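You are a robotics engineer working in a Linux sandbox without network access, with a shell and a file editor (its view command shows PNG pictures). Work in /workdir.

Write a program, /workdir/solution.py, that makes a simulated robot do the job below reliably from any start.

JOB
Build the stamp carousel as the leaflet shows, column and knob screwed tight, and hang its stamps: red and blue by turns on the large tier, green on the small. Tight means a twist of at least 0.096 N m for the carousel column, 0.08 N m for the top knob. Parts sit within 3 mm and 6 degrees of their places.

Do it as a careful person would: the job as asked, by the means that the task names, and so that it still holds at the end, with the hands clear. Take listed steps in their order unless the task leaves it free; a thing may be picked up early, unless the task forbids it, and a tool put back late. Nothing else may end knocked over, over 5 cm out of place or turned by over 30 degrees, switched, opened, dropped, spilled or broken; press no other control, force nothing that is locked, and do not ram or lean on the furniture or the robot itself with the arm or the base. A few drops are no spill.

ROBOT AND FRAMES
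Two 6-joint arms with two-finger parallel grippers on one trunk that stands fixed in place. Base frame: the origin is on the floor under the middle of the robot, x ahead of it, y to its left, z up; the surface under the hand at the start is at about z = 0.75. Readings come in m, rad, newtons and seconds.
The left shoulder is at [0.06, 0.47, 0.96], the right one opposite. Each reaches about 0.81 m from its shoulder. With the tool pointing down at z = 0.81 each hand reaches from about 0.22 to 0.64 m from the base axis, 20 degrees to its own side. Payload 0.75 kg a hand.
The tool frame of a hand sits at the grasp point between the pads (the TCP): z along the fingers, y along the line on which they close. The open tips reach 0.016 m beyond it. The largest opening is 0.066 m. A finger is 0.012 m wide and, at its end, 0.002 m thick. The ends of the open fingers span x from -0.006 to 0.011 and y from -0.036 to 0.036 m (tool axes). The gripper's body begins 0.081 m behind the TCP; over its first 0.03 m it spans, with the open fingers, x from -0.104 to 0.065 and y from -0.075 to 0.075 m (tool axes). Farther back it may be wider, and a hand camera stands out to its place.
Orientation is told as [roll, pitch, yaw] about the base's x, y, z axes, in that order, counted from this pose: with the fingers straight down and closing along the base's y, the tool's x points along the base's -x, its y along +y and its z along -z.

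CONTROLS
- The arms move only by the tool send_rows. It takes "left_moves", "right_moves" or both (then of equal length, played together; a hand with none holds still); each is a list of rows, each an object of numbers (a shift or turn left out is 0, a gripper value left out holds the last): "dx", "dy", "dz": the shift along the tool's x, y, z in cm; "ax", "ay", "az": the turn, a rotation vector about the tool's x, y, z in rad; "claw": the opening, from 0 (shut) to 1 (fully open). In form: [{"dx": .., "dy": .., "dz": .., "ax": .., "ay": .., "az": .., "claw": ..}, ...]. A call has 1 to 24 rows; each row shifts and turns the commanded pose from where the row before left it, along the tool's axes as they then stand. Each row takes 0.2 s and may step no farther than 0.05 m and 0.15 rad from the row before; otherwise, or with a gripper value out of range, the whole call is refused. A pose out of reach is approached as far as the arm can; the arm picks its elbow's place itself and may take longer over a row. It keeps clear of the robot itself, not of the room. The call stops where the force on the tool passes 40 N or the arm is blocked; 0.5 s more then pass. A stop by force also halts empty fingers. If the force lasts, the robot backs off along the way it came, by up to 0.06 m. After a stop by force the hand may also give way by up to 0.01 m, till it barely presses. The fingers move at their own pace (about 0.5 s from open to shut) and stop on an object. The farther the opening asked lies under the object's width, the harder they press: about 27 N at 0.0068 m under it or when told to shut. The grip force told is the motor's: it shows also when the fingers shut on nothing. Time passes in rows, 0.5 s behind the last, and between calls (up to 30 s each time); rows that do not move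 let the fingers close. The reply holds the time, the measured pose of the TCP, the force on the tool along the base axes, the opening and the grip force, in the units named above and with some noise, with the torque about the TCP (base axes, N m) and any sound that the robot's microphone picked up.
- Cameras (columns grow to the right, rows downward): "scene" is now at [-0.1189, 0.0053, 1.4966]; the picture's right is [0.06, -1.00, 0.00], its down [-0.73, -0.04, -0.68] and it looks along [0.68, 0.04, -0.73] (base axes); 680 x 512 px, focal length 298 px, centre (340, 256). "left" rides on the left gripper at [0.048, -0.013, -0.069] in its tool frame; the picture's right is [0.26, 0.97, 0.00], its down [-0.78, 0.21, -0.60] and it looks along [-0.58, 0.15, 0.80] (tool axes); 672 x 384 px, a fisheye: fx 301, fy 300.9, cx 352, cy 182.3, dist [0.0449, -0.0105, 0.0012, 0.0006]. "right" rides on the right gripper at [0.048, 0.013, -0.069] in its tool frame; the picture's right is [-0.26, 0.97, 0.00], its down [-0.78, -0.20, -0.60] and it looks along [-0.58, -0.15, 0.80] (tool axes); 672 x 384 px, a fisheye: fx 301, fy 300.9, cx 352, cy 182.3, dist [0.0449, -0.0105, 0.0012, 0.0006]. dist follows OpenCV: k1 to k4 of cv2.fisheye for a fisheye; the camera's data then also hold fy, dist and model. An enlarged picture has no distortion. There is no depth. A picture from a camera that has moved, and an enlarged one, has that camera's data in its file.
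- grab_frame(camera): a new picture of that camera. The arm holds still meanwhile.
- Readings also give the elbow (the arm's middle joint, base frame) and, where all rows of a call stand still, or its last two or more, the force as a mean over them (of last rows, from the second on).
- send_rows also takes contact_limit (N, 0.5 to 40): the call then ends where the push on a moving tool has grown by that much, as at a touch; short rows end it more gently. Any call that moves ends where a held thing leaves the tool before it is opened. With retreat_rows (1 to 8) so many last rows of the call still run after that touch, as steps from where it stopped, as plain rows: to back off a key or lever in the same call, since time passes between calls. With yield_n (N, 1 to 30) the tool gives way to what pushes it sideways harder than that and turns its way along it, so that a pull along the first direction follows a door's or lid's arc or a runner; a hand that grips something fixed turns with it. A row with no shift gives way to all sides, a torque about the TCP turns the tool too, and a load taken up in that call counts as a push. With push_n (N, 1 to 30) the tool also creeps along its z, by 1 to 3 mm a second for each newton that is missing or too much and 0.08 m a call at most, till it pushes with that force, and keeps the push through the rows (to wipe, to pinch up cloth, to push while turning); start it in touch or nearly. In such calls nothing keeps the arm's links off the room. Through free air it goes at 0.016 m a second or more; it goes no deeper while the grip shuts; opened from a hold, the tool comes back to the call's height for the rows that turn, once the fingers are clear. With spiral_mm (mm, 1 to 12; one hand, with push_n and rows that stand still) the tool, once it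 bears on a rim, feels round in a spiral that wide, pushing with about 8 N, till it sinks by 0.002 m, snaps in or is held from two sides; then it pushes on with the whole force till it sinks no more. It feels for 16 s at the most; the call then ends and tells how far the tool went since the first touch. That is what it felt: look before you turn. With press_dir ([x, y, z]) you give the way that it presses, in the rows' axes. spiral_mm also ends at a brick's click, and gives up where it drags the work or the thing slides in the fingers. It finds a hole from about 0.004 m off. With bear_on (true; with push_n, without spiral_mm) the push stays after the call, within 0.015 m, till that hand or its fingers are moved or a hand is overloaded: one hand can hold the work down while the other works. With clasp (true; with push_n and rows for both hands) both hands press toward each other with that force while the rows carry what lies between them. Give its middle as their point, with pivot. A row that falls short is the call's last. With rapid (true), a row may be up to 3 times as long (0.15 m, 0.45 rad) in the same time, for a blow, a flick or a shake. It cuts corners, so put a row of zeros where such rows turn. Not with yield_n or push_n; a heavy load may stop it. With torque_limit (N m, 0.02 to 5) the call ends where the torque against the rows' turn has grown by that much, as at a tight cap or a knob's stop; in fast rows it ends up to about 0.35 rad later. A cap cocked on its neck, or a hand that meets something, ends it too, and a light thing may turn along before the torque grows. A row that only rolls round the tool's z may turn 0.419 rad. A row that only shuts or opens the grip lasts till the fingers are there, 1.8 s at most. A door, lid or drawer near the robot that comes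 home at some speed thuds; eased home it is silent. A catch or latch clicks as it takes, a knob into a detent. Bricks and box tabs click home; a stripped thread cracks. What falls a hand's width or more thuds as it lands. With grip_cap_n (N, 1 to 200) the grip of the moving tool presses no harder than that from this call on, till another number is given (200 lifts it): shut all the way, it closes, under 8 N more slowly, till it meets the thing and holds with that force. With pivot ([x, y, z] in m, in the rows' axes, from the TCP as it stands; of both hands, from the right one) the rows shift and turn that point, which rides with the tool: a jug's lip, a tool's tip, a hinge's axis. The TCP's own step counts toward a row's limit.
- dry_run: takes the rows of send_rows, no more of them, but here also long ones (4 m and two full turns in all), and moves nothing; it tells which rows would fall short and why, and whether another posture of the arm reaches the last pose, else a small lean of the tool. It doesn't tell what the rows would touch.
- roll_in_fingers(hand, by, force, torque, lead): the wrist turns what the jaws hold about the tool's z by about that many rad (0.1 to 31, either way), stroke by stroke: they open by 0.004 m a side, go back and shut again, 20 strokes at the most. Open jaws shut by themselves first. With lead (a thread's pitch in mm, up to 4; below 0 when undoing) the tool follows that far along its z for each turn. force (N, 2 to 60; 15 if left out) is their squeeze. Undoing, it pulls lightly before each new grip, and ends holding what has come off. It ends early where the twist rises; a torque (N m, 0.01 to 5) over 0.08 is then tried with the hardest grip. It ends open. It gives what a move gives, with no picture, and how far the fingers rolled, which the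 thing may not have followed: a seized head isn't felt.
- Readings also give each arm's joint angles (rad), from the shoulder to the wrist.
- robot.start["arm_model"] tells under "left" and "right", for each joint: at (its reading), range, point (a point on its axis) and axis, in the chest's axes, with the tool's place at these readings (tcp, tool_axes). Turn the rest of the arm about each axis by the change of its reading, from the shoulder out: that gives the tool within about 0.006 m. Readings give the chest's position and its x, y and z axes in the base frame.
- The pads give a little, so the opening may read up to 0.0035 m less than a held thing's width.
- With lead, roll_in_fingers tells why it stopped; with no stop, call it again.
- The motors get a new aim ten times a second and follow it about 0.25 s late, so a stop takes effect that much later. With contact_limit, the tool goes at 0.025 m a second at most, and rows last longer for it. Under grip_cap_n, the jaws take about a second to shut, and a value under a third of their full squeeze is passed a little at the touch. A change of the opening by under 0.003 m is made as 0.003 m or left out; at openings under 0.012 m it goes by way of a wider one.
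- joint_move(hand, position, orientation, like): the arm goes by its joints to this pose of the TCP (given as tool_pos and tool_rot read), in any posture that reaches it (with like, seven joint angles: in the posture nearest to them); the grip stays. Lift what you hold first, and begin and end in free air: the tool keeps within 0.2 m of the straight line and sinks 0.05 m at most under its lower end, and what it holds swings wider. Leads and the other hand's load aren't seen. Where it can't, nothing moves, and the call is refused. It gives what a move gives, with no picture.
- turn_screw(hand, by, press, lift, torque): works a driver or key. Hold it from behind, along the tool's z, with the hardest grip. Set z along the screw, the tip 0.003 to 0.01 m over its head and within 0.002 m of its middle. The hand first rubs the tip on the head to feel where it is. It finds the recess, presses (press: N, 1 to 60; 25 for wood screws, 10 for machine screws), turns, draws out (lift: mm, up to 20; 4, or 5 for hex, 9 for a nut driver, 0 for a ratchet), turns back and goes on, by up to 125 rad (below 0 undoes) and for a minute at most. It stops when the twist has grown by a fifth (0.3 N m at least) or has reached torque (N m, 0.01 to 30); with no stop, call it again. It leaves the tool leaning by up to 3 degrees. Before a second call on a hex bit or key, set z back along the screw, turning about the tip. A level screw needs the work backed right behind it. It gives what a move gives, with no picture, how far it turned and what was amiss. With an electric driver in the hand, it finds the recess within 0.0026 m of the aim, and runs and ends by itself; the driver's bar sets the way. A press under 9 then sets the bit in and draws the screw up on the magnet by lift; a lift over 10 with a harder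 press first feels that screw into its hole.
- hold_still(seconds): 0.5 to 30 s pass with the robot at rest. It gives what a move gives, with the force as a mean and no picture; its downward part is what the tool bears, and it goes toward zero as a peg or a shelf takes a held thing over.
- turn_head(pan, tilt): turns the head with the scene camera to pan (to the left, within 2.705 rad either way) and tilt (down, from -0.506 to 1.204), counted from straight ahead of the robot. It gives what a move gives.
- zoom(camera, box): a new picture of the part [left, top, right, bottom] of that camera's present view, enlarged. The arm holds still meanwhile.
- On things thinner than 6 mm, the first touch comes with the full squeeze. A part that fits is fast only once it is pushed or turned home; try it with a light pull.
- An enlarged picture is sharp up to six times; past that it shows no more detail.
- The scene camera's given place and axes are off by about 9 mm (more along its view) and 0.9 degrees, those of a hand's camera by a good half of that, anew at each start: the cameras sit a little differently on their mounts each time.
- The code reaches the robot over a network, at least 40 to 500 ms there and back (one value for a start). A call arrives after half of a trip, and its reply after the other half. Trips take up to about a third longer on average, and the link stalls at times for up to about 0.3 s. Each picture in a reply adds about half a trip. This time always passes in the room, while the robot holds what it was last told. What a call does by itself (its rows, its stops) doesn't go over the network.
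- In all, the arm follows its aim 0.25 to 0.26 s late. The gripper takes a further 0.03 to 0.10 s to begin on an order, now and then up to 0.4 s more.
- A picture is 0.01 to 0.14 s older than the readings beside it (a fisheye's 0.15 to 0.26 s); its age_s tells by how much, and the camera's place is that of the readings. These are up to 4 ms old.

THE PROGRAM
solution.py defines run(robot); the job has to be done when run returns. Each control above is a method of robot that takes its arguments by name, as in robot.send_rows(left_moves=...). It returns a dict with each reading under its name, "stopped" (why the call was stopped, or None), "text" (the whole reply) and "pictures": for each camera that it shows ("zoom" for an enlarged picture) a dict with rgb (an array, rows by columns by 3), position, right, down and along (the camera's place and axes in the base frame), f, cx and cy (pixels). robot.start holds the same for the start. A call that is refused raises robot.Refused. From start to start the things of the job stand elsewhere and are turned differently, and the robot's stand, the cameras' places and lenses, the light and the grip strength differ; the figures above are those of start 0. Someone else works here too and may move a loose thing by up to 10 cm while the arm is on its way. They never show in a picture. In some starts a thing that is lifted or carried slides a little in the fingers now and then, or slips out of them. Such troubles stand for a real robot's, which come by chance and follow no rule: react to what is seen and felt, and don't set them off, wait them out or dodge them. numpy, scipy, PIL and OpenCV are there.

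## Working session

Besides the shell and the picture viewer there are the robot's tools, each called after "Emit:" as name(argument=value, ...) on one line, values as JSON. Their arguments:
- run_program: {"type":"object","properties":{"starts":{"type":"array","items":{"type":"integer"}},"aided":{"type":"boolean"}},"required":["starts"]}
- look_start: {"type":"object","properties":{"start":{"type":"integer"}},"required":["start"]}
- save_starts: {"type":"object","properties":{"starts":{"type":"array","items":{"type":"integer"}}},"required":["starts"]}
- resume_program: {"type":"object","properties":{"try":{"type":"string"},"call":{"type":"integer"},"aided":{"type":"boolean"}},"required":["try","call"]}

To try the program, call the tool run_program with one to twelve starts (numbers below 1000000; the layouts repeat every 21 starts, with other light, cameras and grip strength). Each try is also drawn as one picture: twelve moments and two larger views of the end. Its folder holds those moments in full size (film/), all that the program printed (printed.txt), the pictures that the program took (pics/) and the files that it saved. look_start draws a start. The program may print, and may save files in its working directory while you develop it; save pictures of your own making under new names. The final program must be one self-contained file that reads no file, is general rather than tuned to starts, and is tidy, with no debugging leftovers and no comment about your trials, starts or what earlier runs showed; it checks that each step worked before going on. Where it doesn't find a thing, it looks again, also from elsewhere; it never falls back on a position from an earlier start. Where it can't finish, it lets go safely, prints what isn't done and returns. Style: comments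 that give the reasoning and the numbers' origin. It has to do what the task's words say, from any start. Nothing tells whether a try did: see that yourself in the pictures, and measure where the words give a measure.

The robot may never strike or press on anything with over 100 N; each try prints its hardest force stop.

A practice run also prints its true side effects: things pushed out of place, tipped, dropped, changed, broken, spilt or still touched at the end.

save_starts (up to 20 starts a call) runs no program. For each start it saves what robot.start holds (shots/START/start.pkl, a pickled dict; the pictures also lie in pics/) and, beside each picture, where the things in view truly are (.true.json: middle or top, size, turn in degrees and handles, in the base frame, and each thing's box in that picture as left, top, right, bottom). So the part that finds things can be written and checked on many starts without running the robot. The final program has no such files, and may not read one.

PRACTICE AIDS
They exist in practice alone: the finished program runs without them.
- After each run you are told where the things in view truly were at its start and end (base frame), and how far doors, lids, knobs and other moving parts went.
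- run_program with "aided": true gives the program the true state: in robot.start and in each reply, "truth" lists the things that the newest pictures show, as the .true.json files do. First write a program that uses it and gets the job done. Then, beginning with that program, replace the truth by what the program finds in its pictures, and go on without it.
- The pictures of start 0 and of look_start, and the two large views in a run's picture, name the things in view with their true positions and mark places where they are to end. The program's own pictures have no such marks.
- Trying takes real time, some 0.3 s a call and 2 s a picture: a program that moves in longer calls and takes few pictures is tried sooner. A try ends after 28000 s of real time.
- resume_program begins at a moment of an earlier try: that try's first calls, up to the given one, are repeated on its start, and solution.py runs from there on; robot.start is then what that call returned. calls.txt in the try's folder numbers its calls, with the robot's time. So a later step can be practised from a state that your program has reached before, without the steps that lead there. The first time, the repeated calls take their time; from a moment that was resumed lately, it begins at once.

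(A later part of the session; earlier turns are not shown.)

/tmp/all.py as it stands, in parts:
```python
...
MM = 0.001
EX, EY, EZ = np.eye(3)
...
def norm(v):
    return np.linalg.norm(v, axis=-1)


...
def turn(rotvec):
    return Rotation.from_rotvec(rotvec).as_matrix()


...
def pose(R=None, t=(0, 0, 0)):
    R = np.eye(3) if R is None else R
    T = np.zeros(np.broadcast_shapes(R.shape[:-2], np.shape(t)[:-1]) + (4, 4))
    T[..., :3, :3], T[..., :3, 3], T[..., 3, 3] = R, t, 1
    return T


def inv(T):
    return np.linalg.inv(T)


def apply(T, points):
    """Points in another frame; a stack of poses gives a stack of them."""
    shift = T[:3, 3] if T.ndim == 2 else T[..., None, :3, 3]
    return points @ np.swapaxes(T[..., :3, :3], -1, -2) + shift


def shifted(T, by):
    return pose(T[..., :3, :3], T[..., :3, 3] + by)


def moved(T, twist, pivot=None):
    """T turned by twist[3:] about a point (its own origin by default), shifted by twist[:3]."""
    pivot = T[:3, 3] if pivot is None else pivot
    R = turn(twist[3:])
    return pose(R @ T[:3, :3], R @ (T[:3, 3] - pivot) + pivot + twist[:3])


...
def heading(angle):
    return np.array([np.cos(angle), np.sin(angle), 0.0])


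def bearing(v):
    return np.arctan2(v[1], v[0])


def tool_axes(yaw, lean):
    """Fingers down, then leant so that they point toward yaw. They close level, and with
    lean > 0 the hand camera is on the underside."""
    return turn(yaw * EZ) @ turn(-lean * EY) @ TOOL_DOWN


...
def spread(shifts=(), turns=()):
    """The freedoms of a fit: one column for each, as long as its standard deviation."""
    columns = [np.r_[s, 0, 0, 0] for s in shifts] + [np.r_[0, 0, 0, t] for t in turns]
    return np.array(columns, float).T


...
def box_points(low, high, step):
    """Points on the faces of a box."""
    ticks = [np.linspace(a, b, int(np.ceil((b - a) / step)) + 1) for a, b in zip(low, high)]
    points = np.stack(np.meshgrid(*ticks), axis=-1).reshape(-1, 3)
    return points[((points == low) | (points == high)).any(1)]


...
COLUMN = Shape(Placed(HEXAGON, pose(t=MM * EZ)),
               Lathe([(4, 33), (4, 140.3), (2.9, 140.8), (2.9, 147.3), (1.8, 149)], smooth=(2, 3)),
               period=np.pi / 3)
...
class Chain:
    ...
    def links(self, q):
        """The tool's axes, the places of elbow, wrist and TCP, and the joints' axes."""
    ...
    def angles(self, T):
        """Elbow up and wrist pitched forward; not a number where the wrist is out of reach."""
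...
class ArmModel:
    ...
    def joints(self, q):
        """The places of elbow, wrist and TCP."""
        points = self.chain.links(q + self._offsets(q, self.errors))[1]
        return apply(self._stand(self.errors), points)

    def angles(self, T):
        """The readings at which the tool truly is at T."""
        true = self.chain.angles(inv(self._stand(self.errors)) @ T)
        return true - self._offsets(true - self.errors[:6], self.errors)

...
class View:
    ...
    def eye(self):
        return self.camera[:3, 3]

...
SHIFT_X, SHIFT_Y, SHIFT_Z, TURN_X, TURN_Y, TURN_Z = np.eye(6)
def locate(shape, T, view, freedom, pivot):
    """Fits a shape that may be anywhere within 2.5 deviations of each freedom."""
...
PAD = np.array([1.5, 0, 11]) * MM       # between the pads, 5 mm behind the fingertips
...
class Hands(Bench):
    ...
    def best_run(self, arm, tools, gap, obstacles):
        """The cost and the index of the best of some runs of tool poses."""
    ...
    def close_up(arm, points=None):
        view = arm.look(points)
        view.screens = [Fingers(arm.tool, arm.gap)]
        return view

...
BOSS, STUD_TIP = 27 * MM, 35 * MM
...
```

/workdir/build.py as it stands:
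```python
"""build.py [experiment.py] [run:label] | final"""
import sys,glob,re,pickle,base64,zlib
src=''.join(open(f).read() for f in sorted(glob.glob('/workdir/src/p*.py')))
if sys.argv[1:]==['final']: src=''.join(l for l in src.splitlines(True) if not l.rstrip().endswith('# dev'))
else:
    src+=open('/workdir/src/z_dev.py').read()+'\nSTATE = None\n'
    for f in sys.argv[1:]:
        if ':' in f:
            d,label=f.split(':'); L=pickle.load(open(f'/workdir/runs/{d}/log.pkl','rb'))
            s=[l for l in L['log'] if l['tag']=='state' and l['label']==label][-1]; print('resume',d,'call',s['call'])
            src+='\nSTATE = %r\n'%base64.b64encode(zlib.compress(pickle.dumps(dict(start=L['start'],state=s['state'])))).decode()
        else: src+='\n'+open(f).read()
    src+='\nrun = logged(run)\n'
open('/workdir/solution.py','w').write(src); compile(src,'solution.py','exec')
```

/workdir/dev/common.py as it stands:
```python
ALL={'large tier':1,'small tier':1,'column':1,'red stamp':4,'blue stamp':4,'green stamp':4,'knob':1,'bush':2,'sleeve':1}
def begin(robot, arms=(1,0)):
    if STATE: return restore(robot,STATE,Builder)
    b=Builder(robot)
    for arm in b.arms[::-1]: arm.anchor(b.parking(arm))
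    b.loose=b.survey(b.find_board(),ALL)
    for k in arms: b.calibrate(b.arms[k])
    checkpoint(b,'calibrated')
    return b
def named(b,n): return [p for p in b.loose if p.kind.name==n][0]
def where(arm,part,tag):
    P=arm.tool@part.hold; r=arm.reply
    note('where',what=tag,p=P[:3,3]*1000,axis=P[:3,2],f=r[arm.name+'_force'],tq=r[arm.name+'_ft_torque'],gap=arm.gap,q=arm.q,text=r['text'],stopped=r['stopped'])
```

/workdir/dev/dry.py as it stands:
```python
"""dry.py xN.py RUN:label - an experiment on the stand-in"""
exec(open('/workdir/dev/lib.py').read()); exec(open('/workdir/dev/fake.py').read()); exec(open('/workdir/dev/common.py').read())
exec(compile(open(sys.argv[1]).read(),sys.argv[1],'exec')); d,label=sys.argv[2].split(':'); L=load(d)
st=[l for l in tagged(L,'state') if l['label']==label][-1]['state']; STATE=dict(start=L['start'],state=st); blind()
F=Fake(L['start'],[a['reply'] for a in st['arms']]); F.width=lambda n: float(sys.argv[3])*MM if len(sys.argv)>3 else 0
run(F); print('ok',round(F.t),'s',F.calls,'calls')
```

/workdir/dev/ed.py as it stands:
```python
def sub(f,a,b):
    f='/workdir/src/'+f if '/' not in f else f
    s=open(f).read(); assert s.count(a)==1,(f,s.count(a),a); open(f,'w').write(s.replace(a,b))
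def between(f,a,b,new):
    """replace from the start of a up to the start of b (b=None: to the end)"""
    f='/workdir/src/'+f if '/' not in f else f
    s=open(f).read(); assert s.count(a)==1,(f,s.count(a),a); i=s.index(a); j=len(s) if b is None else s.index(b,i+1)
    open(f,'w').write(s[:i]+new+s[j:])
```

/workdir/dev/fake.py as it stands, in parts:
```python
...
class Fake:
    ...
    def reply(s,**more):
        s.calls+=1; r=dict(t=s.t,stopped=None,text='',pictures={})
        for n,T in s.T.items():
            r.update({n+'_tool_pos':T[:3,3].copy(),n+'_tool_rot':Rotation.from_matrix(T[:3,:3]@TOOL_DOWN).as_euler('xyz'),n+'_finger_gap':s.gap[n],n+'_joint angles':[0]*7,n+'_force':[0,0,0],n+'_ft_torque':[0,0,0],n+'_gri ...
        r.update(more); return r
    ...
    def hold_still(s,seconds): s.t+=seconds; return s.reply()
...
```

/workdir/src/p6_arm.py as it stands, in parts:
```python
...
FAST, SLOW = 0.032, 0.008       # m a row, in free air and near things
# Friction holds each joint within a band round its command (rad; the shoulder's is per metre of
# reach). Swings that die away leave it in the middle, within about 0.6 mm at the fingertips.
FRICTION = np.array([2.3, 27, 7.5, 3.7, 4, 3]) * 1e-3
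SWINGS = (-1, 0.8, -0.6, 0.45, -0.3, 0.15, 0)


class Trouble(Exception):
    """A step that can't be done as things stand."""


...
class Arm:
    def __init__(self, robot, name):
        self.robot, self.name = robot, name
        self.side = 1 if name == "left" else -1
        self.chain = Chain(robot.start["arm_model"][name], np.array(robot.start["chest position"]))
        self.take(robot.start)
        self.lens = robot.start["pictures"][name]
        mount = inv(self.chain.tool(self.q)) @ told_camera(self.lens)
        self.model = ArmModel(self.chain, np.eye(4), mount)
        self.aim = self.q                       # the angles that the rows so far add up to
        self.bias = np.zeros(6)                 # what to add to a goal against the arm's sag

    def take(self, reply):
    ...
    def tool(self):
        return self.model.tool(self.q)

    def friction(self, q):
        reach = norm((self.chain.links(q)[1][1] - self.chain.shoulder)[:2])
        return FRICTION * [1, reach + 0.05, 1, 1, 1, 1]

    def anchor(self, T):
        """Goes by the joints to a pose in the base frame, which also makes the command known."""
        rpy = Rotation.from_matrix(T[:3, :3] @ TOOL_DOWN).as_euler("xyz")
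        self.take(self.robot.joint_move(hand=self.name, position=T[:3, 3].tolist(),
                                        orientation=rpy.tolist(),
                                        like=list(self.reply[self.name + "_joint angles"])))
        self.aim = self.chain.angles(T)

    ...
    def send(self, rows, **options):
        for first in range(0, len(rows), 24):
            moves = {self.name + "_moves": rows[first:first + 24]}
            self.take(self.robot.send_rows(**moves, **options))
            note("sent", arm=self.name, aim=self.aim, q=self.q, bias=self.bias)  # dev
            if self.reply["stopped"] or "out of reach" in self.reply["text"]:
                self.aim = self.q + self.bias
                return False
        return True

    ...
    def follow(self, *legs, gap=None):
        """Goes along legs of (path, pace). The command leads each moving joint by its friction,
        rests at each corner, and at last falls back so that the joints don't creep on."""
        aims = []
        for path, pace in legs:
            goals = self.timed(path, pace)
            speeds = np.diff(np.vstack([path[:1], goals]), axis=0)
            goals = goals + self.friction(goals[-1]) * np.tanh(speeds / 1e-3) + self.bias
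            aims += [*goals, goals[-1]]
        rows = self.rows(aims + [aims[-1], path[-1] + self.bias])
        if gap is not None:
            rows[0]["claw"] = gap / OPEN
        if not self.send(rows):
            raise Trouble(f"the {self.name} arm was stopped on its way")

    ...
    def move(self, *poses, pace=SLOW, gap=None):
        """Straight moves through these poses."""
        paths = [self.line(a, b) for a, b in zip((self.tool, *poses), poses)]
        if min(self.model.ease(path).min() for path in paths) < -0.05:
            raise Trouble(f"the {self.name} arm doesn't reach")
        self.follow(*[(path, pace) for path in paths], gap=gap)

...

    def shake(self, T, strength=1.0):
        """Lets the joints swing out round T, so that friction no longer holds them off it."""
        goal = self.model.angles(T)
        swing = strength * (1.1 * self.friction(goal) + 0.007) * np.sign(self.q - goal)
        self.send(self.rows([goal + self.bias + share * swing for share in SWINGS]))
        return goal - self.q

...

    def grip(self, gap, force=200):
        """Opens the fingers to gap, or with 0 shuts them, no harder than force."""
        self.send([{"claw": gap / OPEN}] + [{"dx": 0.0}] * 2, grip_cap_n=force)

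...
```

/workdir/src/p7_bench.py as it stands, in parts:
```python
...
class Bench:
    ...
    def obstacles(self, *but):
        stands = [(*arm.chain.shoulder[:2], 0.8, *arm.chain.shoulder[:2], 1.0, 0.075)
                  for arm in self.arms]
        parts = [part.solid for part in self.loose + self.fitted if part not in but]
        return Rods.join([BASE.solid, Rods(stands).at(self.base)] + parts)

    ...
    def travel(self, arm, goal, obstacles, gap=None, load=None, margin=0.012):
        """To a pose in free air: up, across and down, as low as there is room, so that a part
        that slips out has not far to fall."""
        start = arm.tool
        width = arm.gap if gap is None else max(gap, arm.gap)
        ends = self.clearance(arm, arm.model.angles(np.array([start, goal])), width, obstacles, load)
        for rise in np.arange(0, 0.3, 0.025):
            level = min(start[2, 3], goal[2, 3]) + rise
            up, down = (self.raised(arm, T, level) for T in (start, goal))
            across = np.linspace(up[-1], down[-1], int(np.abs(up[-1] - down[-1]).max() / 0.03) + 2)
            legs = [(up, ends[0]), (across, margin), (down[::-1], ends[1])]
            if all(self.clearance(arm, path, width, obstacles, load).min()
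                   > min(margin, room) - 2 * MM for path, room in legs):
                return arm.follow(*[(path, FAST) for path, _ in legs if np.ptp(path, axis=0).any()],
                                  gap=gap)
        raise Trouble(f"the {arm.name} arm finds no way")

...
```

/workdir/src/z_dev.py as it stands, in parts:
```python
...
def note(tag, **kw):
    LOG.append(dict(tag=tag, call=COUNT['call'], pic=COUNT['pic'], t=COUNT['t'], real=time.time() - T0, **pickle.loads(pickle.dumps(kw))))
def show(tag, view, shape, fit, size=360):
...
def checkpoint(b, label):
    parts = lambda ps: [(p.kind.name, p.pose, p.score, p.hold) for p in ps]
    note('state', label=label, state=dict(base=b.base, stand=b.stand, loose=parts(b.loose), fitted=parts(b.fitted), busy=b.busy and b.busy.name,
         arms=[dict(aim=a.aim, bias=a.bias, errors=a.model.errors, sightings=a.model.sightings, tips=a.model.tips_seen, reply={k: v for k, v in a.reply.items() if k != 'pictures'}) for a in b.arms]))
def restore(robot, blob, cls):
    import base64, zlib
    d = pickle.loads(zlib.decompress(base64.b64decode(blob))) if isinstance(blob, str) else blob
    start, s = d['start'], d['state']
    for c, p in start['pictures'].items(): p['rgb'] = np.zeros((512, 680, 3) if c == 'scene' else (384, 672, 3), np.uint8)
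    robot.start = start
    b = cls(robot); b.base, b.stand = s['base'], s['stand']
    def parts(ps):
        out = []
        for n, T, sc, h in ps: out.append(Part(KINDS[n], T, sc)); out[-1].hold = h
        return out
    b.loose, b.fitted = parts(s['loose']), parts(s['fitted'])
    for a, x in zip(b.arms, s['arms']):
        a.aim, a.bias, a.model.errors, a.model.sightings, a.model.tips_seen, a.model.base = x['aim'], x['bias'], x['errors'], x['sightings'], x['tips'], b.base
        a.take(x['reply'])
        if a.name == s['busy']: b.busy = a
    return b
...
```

View /tmp/a.png

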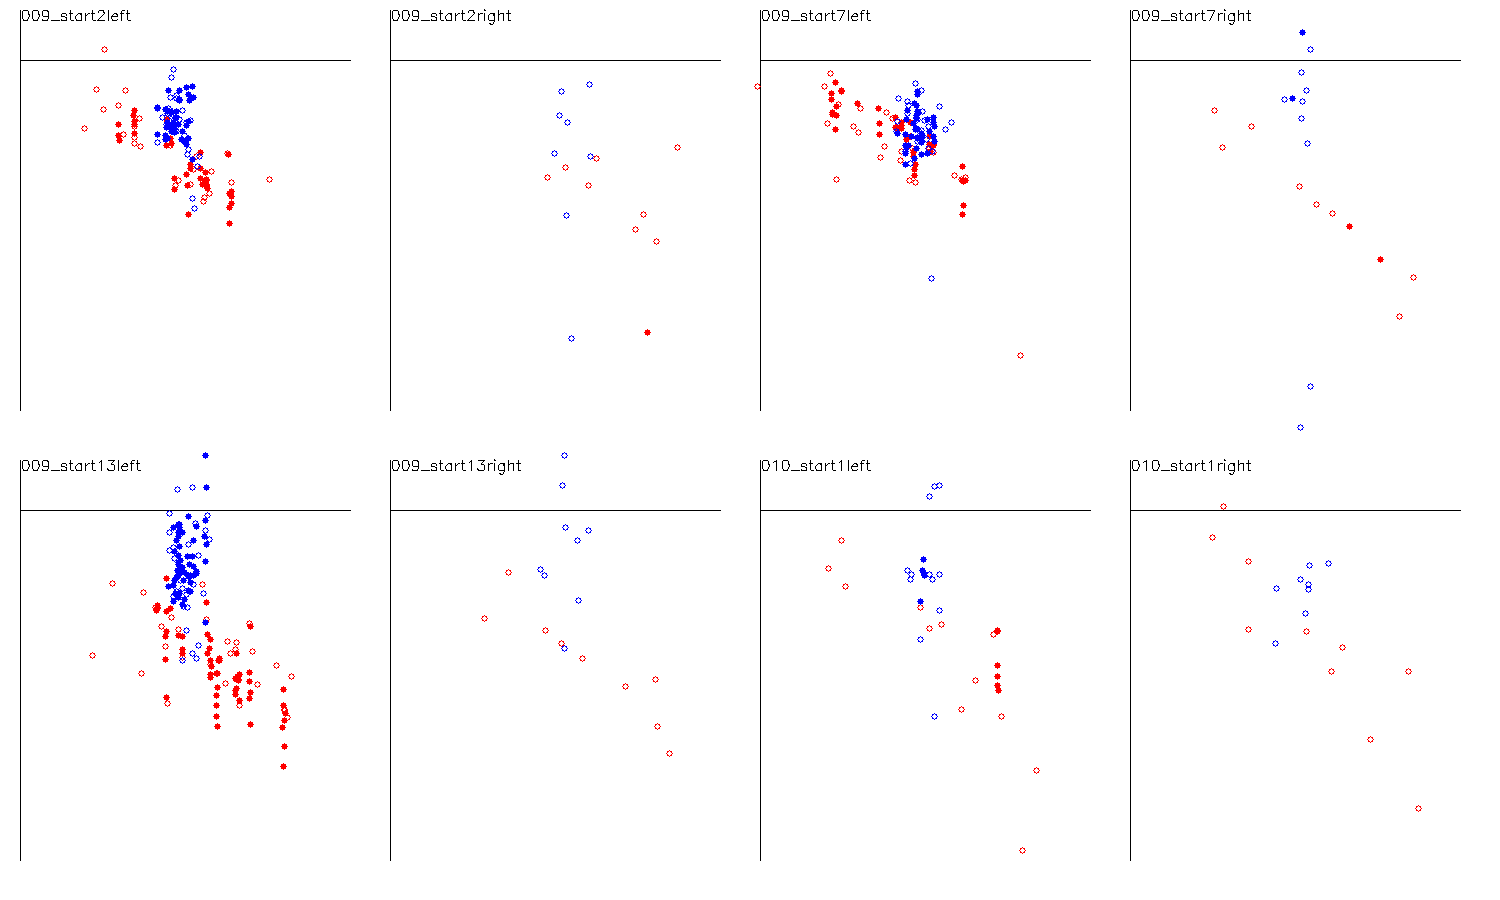

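```bash
cd /workdir; python3 - <<'E'
exec(open('/workdir/dev/ed.py').read())
between('p6_arm.py','# Friction holds','''

class Trouble''','''# Friction holds each joint within a band round its command (rad; the shoulder's is per metre of
# reach), and shoulder and elbow sag by an angle for each metre of lever (rad/m).
FRICTION = np.array([2.3, 27, 7.5, 3.7, 4, 3]) * 1e-3
SAG = np.array([0, 53, 27, 0, 0, 0]) * 1e-3
''')
sub('p6_arm.py','''        self.bias = np.zeros(6)                 # what to add to a goal against the arm's sag
''','''        self.sag = SAG.copy()
''')
between('p6_arm.py','    def friction(','    def anchor','''    def levers(self, q):
        """How far the arm's weight acts from shoulder and elbow; 1 for the other joints."""
        elbow, wrist, tcp = (self.chain.links(q)[1] - self.chain.shoulder) @ heading(q[0])
        hand = 0.6 * wrist + 0.4 * tcp
        return np.array([1, 0.35 * elbow + 0.65 * hand, hand - elbow, 1, 1, 1])

    def friction(self, q):
        reach = norm((self.chain.links(q)[1][1] - self.chain.shoulder)[:2])
        return FRICTION * [1, reach + 0.05, 1, 1, 1, 1]

    def borne(self, q):
        """The command that holds the arm at these angles against its weight."""
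        return q - self.sag * self.levers(q)

''')
sub('p6_arm.py','q=self.q, bias=self.bias)','q=self.q, sag=self.sag)')
sub('p6_arm.py','self.aim = self.q + self.bias','self.aim = self.borne(self.q)')
between('p6_arm.py','            goals = goals + self.friction','        if gap is not None','''            lead = self.friction(goals[-1]) * np.tanh(speeds / 1e-3)
            aims += [self.borne(goal) + ahead for goal, ahead in zip(goals, lead)]
            aims.append(aims[-1])
        rows = self.rows(aims + [aims[-1], self.borne(path[-1])])
''')
between('p6_arm.py','    def shake(','    def grip','''    def learn_sag(self, goal):
        """After a move through free air to these angles."""
        levers = self.levers(goal)
        self.sag += (SAG > 0) * 0.15 * levers * (self.q - goal) / (levers ** 2 + 0.05)

    def settle(self, T, aside=1.0 * MM, upright=1.5 * MM):
        """In free air: moves again till the fingertips are that close to T, for the joints come
        unstuck in jumps of a millimetre or so."""
        for _ in range(6):
            miss = self.miss(T)
            note("settle", arm=self.name, miss=miss, n=_)  # dev
            if norm(miss[:2]) < aside and abs(miss[2]) < upright:
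                break
            self.move(T)
            self.learn_sag(self.model.angles(T))

''')
sub('p7_bench.py','''                return arm.follow(*[(path, FAST) for path, _ in legs if np.ptp(path, axis=0).any()],
                                  gap=gap)
''','''                arm.follow(*[(path, FAST) for path, _ in legs if np.ptp(path, axis=0).any()], gap=gap)
                return arm.learn_sag(down[0])
''')
sub('z_dev.py','bias=a.bias','sag=a.sag')
sub('z_dev.py',"a.aim, a.bias, a.model.errors","a.aim, a.sag, a.model.errors")
sub('z_dev.py',"x['aim'], x['bias']","x['aim'], x.get('sag', SAG.copy())")
E
cat > dev/x8.py <<'E'
def run(robot):
    b=begin(robot); col=named(b,'column'); arm=b.arms[0]
    b.stand=pose(t=(-.0108,.0014,0)); col.pose=pose(turn(np.radians(10)*EZ),b.stand[:3,3]+BOSS*EZ); b.loose.remove(col); b.fitted.append(col); col.hold=np.eye(4)
    arm.aim=arm.q; arm.grip(0.04); arm.move(shifted(arm.tool,.11*EZ)); arm.anchor(arm.chain.tool(arm.q))
    hold=pose(tool_axes(0,0.75).T,PAD)@pose(t=-.022*EZ)
    def runs():
        out=[]
        for k in range(6):
            T=col.pose@pose(turn((k*np.pi/3+np.pi/3)*EZ))@inv(hold)
            out.append([shifted(T,-.035*T[:3,2]),T,moved(T,-.6*TURN_Z,b.stand[:3,3])])
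        return np.array(out)
    cost,k=b.best_run(arm,runs(),.036,b.obstacles()); print(cost,k)
    for n in range(2):
        b.travel(arm,runs()[k,0],b.obstacles(),gap=.04); v=b.close_up(arm)
        f=locate(COLUMN,col.pose,v,spread([EX*.002,EY*.002,EZ*.001],[EZ*.22]),col.middle); show('hex',v,COLUMN,f); col.pose=f.pose; note('say',text=f'hex {f.score:.2f} {f.pose[:3,3]*1e3} {np.degrees(bearing(f.pose[:3,0]))}')
    b.stand=pose(t=col.pose[:3,3]*[1,1,0])
    T=runs()[k,1]; arm.move(T); arm.settle(T); arm.grip(0); col.hold=inv(arm.tool)@col.pose; where(arm,col,'gripped')
    checkpoint(b,'hex gripped')
    def hexlook():
        v=b.close_up(arm,apply(b.stand,box_points((-.025,-.025,.018),(.025,.025,.08),1)))
        f=locate(COLUMN,arm.tool@col.hold,v,spread([EX*.002,EY*.002,EZ*.001],[EZ*.1]),col.middle); show('hex',v,COLUMN,f); note('say',text=f'hex {f.score:.2f} {f.pose[:3,3]*1e3} {np.degrees(bearing(f.pose[:3,0])):.1f} hand {np.degrees(bearing((arm.tool@col.hold)[:3,0])):.1f}')
    hexlook(); a=0
    for n,step in enumerate([.01]*6+[.03]*4+[.08]*4):
        a+=step; q=arm.model.angles(moved(T,-a*TURN_Z,b.stand[:3,3]))
        arm.send(arm.rows(np.linspace(arm.aim,arm.borne(q),4)[1:])+[{'dx':0.0}]*2)
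        tq=[arm.reply['left_ft_torque']]+[robot.hold_still(seconds=.5)['left_ft_torque'] for _ in range(2)]
        m=np.mean(tq,0); where(arm,col,f'a {a:.2f} lag {(1e3*(q-arm.q)).round()} mz {m[2]:.3f} roll {m@arm.chain.tool(arm.q)[:3,2]:.3f}')
        if n in(5,9,13): hexlook()
E
python3 dev/dry.py dev/x8.py 010_start1:rolled 22 && python3 build.py dev/common.py dev/x8.py 010_start1:rolled
```

```text
1.8420130048383416 5
ok 70 s 56 calls
resume 010_start1 call 88
```

Emit:
resume_program(try="010_start1", call=88)

```text
start 1: the program ran to its end; ended at 481 s after 57 calls; force stops 0; side effects: rack column is still touched; picture: runs/013_start1/film.png
truly, at the start (base frame, m): brass bush middle [0.337, 0.168, 0.767], turned -90.0 degrees; brass bush middle [0.39, 0.165, 0.767], turned -90.0 degrees; spacer sleeve middle [0.547, 0.418, 0.775], turned 84.0 degrees; large tier middle [0.401, 0.3, 0.771], turned -68.0 degrees; small tier middle [0.511, 0.188, 0.77], turned -45.0 degrees; red round stamp middle [0.409, -0.15, 0.795], turned -90.0 degrees; blue round stamp middle [0.351, -0.076, 0.795], turned -81.0 degrees; red round stamp middle [0.521, -0.197, 0.795], turned 49.0 degrees; blue round stamp middle [0.402, -0.308, 0.783], turned -98.0 degrees; red round stamp middle [0.333, -0.317, 0.783], turned -62.0 degrees; blue round stamp middle [0.452, -0.176, 0.795], turned 162.0 degrees; red round stamp middle [0.361, -0.149, 0.795], turned 147.0 degrees; blue round stamp middle [0.409, -0.208, 0.795], turned -90.0 degrees; green round stamp middle [0.492, -0.129, 0.795], turned -105.0 degrees; green round stamp middle [0.343, -0.208, 0.795], turned -90.0 degrees; green round stamp middle [0.502, -0.313, 0.783], turned -136.0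 degrees
truly, at the end (base frame, m): brass bush middle [0.337, 0.168, 0.767], turned -90.0 degrees; brass bush middle [0.39, 0.165, 0.767], turned -90.0 degrees; spacer sleeve middle [0.547, 0.418, 0.775], turned 84.0 degrees; large tier middle [0.401, 0.3, 0.771], turned -68.0 degrees; small tier middle [0.511, 0.188, 0.77], turned -45.0 degrees; red round stamp middle [0.409, -0.15, 0.795], turned -90.0 degrees; blue round stamp middle [0.351, -0.076, 0.795], turned -81.0 degrees; red round stamp middle [0.521, -0.197, 0.795], turned 49.0 degrees; blue round stamp middle [0.402, -0.308, 0.783], turned -98.0 degrees; red round stamp middle [0.333, -0.317, 0.783], turned -62.0 degrees; blue round stamp middle [0.452, -0.176, 0.795], turned 162.0 degrees; red round stamp middle [0.361, -0.149, 0.795], turned 147.0 degrees; blue round stamp middle [0.409, -0.208, 0.795], turned -90.0 degrees; green round stamp middle [0.492, -0.129, 0.795], turned -105.0 degrees; green round stamp middle [0.343, -0.208, 0.795], turned -90.0 degrees; green round stamp middle [0.502, -0.313, 0.783], turned -136.0 degrees
1.8420130048383416 5
```

```bash
cd /workdir; python3 dev/r.py 013_start1
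```

```text
c6 t422 hex 0.77 [-10.44353499   1.55709642  27.62760132] 9.892260541457263
c8 t423 hex 0.77 [-10.86898736   1.41962138  27.85932997] 10.120489682569238
c11 t428 gripped [-10.9   1.4  27.9] tilt [-0.  0.] f [-0.2  1.8  0.4] tq [0.03, -0.02, -0.12] gap 24.5  
c11 t428 STATE hex gripped
c12 t428 hex 0.68 [-9.64237374  2.03443062 27.53809031] 9.8 hand 10.2
c15 t433 a 0.01 lag [  1.  -2.   9.   9. -12.  -0.] mz 0.157 roll -0.009 [-10.8   1.4  27.9] tilt [0. 0.] f [0.7 0.  0.3] tq [0.15, 0.06, 0.15] gap 24.5  
c18 t436 a 0.02 lag [  3.  -4.   9.   5. -14.   3.] mz 0.193 roll -0.015 [-10.7   1.4  27.8] tilt [-0.2 -0.1] f [-0.7 -0.4  3.2] tq [0.17, 0.01, 0.24] gap 24.5  
c21 t440 a 0.03 lag [  1.  -3.  10.   9. -13.   0.] mz 0.163 roll 0.006 [-10.6   1.3  27.8] tilt [-0.  0.] f [-1.2 -0.3  2. ] tq [0.19, -0.06, 0.17] gap 24.5  
c24 t444 a 0.04 lag [  2.  -4.   9.   5. -14.   5.] mz 0.193 roll -0.007 [-10.6   1.3  27.7] tilt [-0.2  0. ] f [-2.2  0.8  3.2] tq [0.14, 0.05, 0.21] gap 24.5  
c27 t447 a 0.05 lag [  2.  -4.  11.   8. -14.   2.] mz 0.180 roll 0.010 [-10.5   1.2  27.7] tilt [-0.1  0. ] f [-2.2 -0.3  3. ] tq [0.23, -0.06, 0.17] gap 24.5  
c30 t451 a 0.06 lag [ 2. -2.  5.  2. -7.  4.] mz 0.160 roll 0.031 [-10.4   1.1  27.7] tilt [-0.2  0.1] f [-0.9 -1.2  2.9] tq [0.21, -0.11, 0.15] gap 24.5  
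c31 t451 hex 0.64 [-9.41786255  1.32594849 27.621776  ] 6.6 hand 7.0
c34 t455 a 0.09 lag [ 2. -1.  3.  0. -5.  7.] mz 0.170 roll 0.012 [-10.3   1.   27.6] tilt [-0.2  0.2] f [-0.8 -1.3  3.1] tq [0.2, -0.07, 0.2] gap 24.5  
c37 t459 a 0.12 lag [  1.  -4.  10.  10. -12.   1.] mz 0.237 roll -0.093 [-10.3   1.   27.6] tilt [-0.   0.1] f [-2.5  0.3  2.9] tq [0.06, 0.05, 0.26] gap 24.5  
c40 t462 a 0.15 lag [ 0. -3.  9. 10. -9.  6.] mz 0.223 roll -0.033 [-10.1   0.9  27.6] tilt [0.  0.4] f [-1.1  0.2  3.5] tq [0.18, 0.01, 0.2] gap 24.5  
c43 t466 a 0.18 lag [  3.  -7.  13.   5. -16.  11.] mz 0.267 roll -0.109 [-9.8  0.8 27.4] tilt [-0.3  0.2] f [-2.8  0.5  5.3] tq [0.08, 0.0, 0.27] gap 24.5  
c44 t466 hex 0.64 [-8.89619659  0.73190749 27.24654468] 1.5 hand 0.8
c47 t470 a 0.26 lag [  2.  -6.  12.   8. -13.  11.] mz 0.240 roll -0.090 [-9.5  0.6 27.4] tilt [-0.1  0.4] f [-1.9  0.9  4.4] tq [0.15, 0.0, 0.26] gap 24.5  
c50 t474 a 0.34 lag [ 0. -5. 10.  8. -8.  5.] mz 0.180 roll -0.059 [-9.   0.5 27.3] tilt [-0.1  0.3] f [ 1.  -2.5  2.1] tq [0.11, 0.0, 0.21] gap 24.2  
c53 t477 a 0.42 lag [-2. -6. 12. 12. -5. -7.] mz 0.113 roll 0.005 [-8.3  0.4 27. ] tilt [-0.   0.1] f [ 1.3 -3.1  0.6] tq [0.1, -0.06, 0.12] gap 23.8  
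c56 t481 a 0.50 lag [-2. -7.  9. -8. -1.  3.] mz 0.077 roll 0.021 [-7.5 -0.  26.9] tilt [-0.4  0.1] f [ 0.8 -3.   0.1] tq [0.11, 0.0, 0.08] gap 23.3  
c57 t481 hex 0.71 [-9.02572871  0.69600917 27.53992104] 0.2 hand -18.6
```

View /tmp/a.png

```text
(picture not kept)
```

```bash
cd /workdir
python3 - <<'E'
exec(open('/workdir/dev/ed.py').read())
f='/workdir/dev/x8.py'
sub(f,'(k*np.pi/3+np.pi/3)','(k*np.pi/3+np.pi/6)'); sub(f,'-.6*TURN_Z','-.75*TURN_Z'); sub(f,'for n in range(2):','for n in range(1):')
between(f,'    T=runs()[k,1]; arm.move',None,'''    T=runs()[k,1]; arm.move(T); arm.settle(T)
    def hexlook():
        v=b.close_up(arm)
        f=locate(COLUMN,arm.tool@col.hold,v,spread([EX*.002,EY*.002,EZ*.001],[EZ*.1]),col.middle); show('hex',v,COLUMN,f); note('say',text=f'hex {f.score:.2f} {(f.pose[:3,3]*1e3).round(1)} {np.degrees(bearing(f.pose[:3,0])):.1f} hand {np.degrees(bearing((arm.tool@col.hold)[:3,0])):.1f}')
    col.hold=inv(arm.tool)@col.pose
    for held in (0,1):
        if held: arm.move(T); arm.settle(T); arm.grip(0); col.hold=inv(arm.tool)@col.pose; where(arm,col,'gripped'); hexlook()
        for n in range(15):
            a=.05*(n+1); q=arm.model.angles(moved(T,-a*TURN_Z,b.stand[:3,3]))
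            arm.send(arm.rows(np.linspace(arm.aim,arm.borne(q),4)[1:]))
            m=np.array(arm.reply['left_ft_torque']); where(arm,col,f'a {a:.2f} lag {(1e3*(q-arm.q)).round()}')
            if held and n%3==2: hexlook()
''')
E
python3 dev/dry.py dev/x8.py 010_start1:rolled 22 && python3 build.py dev/common.py dev/x8.py 010_start1:rolled
```

```text
1.539217853076987 4
ok 86 s 50 calls
resume 010_start1 call 88
```

Emit:
resume_program(try="010_start1", call=88)

```text
start 1: the program ran to its end; ended at 472 s after 49 calls; force stops 0; side effects: rack column is still touched; picture: runs/014_start1/film.png
truly, at the start (base frame, m): brass bush middle [0.337, 0.168, 0.767], turned -90.0 degrees; brass bush middle [0.39, 0.165, 0.767], turned -90.0 degrees; spacer sleeve middle [0.547, 0.418, 0.775], turned 84.0 degrees; large tier middle [0.401, 0.3, 0.771], turned -68.0 degrees; small tier middle [0.511, 0.188, 0.77], turned -45.0 degrees; red round stamp middle [0.409, -0.15, 0.795], turned -90.0 degrees; blue round stamp middle [0.351, -0.076, 0.795], turned -81.0 degrees; red round stamp middle [0.521, -0.197, 0.795], turned 49.0 degrees; blue round stamp middle [0.402, -0.308, 0.783], turned -98.0 degrees; red round stamp middle [0.333, -0.317, 0.783], turned -62.0 degrees; blue round stamp middle [0.452, -0.176, 0.795], turned 162.0 degrees; red round stamp middle [0.361, -0.149, 0.795], turned 147.0 degrees; blue round stamp middle [0.409, -0.208, 0.795], turned -90.0 degrees; green round stamp middle [0.492, -0.129, 0.795], turned -105.0 degrees; green round stamp middle [0.343, -0.208, 0.795], turned -90.0 degrees; green round stamp middle [0.502, -0.313, 0.783], turned -136.0 degrees
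truly, at the end (base frame, m): brass bush middle [0.337, 0.168, 0.767], turned -90.0 degrees; brass bush middle [0.39, 0.165, 0.767], turned -90.0 degrees; spacer sleeve middle [0.547, 0.418, 0.775], turned 84.0 degrees; large tier middle [0.401, 0.3, 0.771], turned -68.0 degrees; small tier middle [0.511, 0.188, 0.77], turned -45.0 degrees; red round stamp middle [0.409, -0.15, 0.795], turned -90.0 degrees; blue round stamp middle [0.351, -0.076, 0.795], turned -81.0 degrees; red round stamp middle [0.521, -0.197, 0.795], turned 49.0 degrees; blue round stamp middle [0.402, -0.308, 0.783], turned -98.0 degrees; red round stamp middle [0.333, -0.317, 0.783], turned -62.0 degrees; blue round stamp middle [0.452, -0.176, 0.795], turned 162.0 degrees; red round stamp middle [0.361, -0.149, 0.795], turned 147.0 degrees; blue round stamp middle [0.409, -0.208, 0.795], turned -90.0 degrees; green round stamp middle [0.492, -0.129, 0.795], turned -105.0 degrees; green round stamp middle [0.343, -0.208, 0.795], turned -90.0 degrees; green round stamp middle [0.502, -0.313, 0.783], turned -136.0 degrees
1.539217853076987 4
```

```bash
cd /workdir; python3 dev/r.py 014_start1 | sed 's/tilt \[[^]]*\]//'
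```

```text
c5 t418 hex 0.77 [-10.91600277   0.68048508  27.85494335] 10.758181612256672
c9 t425 a 0.05 lag [  3.  12.  -3. -11.   2.  13.] [-11.8  -0.6  32.4]  f [-2.4  2.7  1.5] tq [-0.01, -0.01, 0.06] gap 40.3  
c10 t426 a 0.10 lag [ 5. 16. -9. -1. 11.  4.] [-11.4  -0.6  33.3]  f [-2.1  1.6  1.5] tq [0.0, -0.05, 0.09] gap 40.3  
c11 t427 a 0.15 lag [  4.  17. -10.   4.   5.  -0.] [-12.6  -1.   33.8]  f [-2.2  2.   0.8] tq [0.07, -0.06, 0.05] gap 40.3  
c12 t428 a 0.20 lag [  4.  18. -13.  10.   9. -10.] [-12.3  -1.   33.8]  f [-3.4  2.5  0.5] tq [0.03, -0.07, 0.06] gap 40.3  
c13 t430 a 0.25 lag [  5.  18. -10.  -4.   8.   4.] [-12.3  -0.6  33.8]  f [-3.2  1.6  1.6] tq [-0.02, -0.04, 0.09] gap 40.3  
c14 t431 a 0.30 lag [ 5. 15. -9.  0.  9.  0.] [-12.   -1.2  33.1]  f [-3.2  1.6  0.7] tq [0.02, -0.07, 0.11] gap 40.3  
c15 t432 a 0.35 lag [  6.  18. -15.   3.  14.   1.] [-12.7  -0.9  32.8]  f [-2.4  2.   0.6] tq [0.02, -0.05, 0.07] gap 40.3  
c16 t433 a 0.40 lag [  3.  17. -13.  -3.   8.   4.] [-12.4   0.2  32.9]  f [-3.3  1.5  0.8] tq [-0.02, -0.07, 0.01] gap 40.3  
c17 t434 a 0.45 lag [  2.  20. -15.   2.  11.  -4.] [-11.3   0.   34.3]  f [-2.8  2.2  0.3] tq [0.01, -0.06, 0.03] gap 40.3  
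c18 t436 a 0.50 lag [  5.  22. -18.   0.  16.   5.] [-12.1  -0.6  34.2]  f [-2.9  1.9  1.7] tq [-0.03, -0.04, 0.07] gap 40.3  
c19 t437 a 0.55 lag [ 4. 18. -9. -2.  8. -1.] [-11.7  -1.2  34.4]  f [-2.6  3.   0.2] tq [-0.01, -0.04, 0.06] gap 40.3  
c20 t438 a 0.60 lag [  3.  18. -13.  -1.  13.  -0.] [-11.1  -0.7  33.6]  f [-3.9  3.2  0.7] tq [-0.04, -0.06, 0.07] gap 40.3  
c21 t439 a 0.65 lag [  4.  20. -15.  -1.  15.   5.] [-11.6  -0.9  33.5]  f [-3.5  2.   0.5] tq [0.0, -0.08, 0.02] gap 40.3  
c22 t440 a 0.70 lag [  0.  18. -12.   3.   4.  -1.] [-11.3  -0.1  34.7]  f [-3.4  2.2  0.2] tq [-0.04, -0.04, 0.04] gap 40.3  
c23 t442 a 0.75 lag [  1.  18. -11.  -3.   7.   4.] [-11.2   0.   33.9]  f [-3.9  3.2  1. ] tq [-0.04, -0.07, 0.05] gap 40.3  
c28 t453 gripped [-10.9   0.7  27.9]  f [ 2.7 -2.  -0.2] tq [0.07, 0.0, -0.03] gap 21.4  
c29 t453 hex 0.68 [-10.6   0.9  27.3] 10.7 hand 10.8
c30 t454 a 0.05 lag [  4.   5. -10.  10.  17.  -5.] [-12.5   1.7  27.8]  f [ 0.3 -2.   0.4] tq [-0.08, -0.14, 0.17] gap 21.4  
c31 t456 a 0.10 lag [  5.   7. -11.  -4.  17.   9.] [-13.1   2.3  27.7]  f [-1.6 -1.1 -0.2] tq [-0.07, -0.12, 0.18] gap 21.4  
c32 t457 a 0.15 lag [  6.  10. -16.  -1.  18.   6.] [-13.9   2.8  27.8]  f [-2.6  0.3  0.7] tq [-0.03, -0.18, 0.22] gap 21.4  
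c33 t457 hex 0.73 [-13.8   2.8  28.5] 2.2 hand 2.8
c34 t458 a 0.20 lag [  4.  11. -17.  -2.  13.   4.] [-14.3   3.4  28. ]  f [-2.1  0.   0.2] tq [-0.07, -0.2, 0.25] gap 21.4  
c35 t459 a 0.25 lag [  3.  11. -18.   2.  13.   1.] [-14.4   3.4  27.9]  f [-1.9  1.2  1.5] tq [0.13, -0.22, 0.17] gap 21.4  
c36 t460 a 0.30 lag [  5.  12. -18.  -7.  16.  12.] [-14.4   3.5  27.9]  f [-3.9  0.9  0. ] tq [-0.12, -0.07, 0.26] gap 21.4  
c37 t460 hex 0.68 [-14.3  -0.4  27.3] -5.6 hand -5.8
c38 t462 a 0.35 lag [  5.  13. -20.  -4.  17.   7.] [-14.4   3.5  28. ]  f [-3.4  2.1  0.8] tq [0.09, -0.17, 0.23] gap 21.4  
c39 t463 a 0.40 lag [  4.  14. -20.  -6.  17.  10.] [-14.3   3.6  28.1]  f [-4.3  4.3  0.5] tq [0.0, -0.23, 0.24] gap 21.4  
c40 t464 a 0.45 lag [  2.  13. -20.   0.  15.  14.] [-13.8   3.8  28.2]  f [-4.8  3.2 -0.1] tq [-0.01, -0.19, 0.4] gap 21.6  
c41 t464 hex 0.63 [-13.3   4.   27.7] -11.3 hand -13.9
c42 t466 a 0.50 lag [  0.  15. -24.   3.  20.  20.] [-12.9   4.3  28.4]  f [-4.4  2.3  0.5] tq [0.0, -0.11, 0.45] gap 21.6  
c43 t467 a 0.55 lag [ -1.  11. -17.  -2.  14.  23.] [-11.8   4.6  28.2]  f [-4.9  3.3  0.4] tq [-0.04, -0.13, 0.48] gap 21.6  
c44 t468 a 0.60 lag [ -2.  13. -20.  -4.  16.  25.] [-11.6   5.1  28.2]  f [-3.5  3.1  0.1] tq [-0.07, -0.08, 0.48] gap 21.6  
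c45 t468 hex 0.62 [-12.7   0.7  27.5] -25.6 hand -21.9
c46 t470 a 0.65 lag [ -3.  17. -26.  -2.  20.  25.] [-11.6   5.9  28.4]  f [-2.7  1.7  0.4] tq [0.02, -0.04, 0.43] gap 21.6  
c47 t471 a 0.70 lag [ -5.  13. -19.  -5.  11.  25.] [-10.8   6.3  28.5]  f [-4.9  3.9  0.1] tq [-0.01, -0.19, 0.43] gap 21.8  
c48 t472 a 0.75 lag [ -5.  15. -20.  -8.  15.  28.] [-9.8  6.6 28.6]  f [-4.7  3.6 -0.1] tq [-0.03, -0.09, 0.48] gap 21.8  
c49 t472 hex 0.57 [-10.4   6.5  29. ] -33.6 hand -30.3
```

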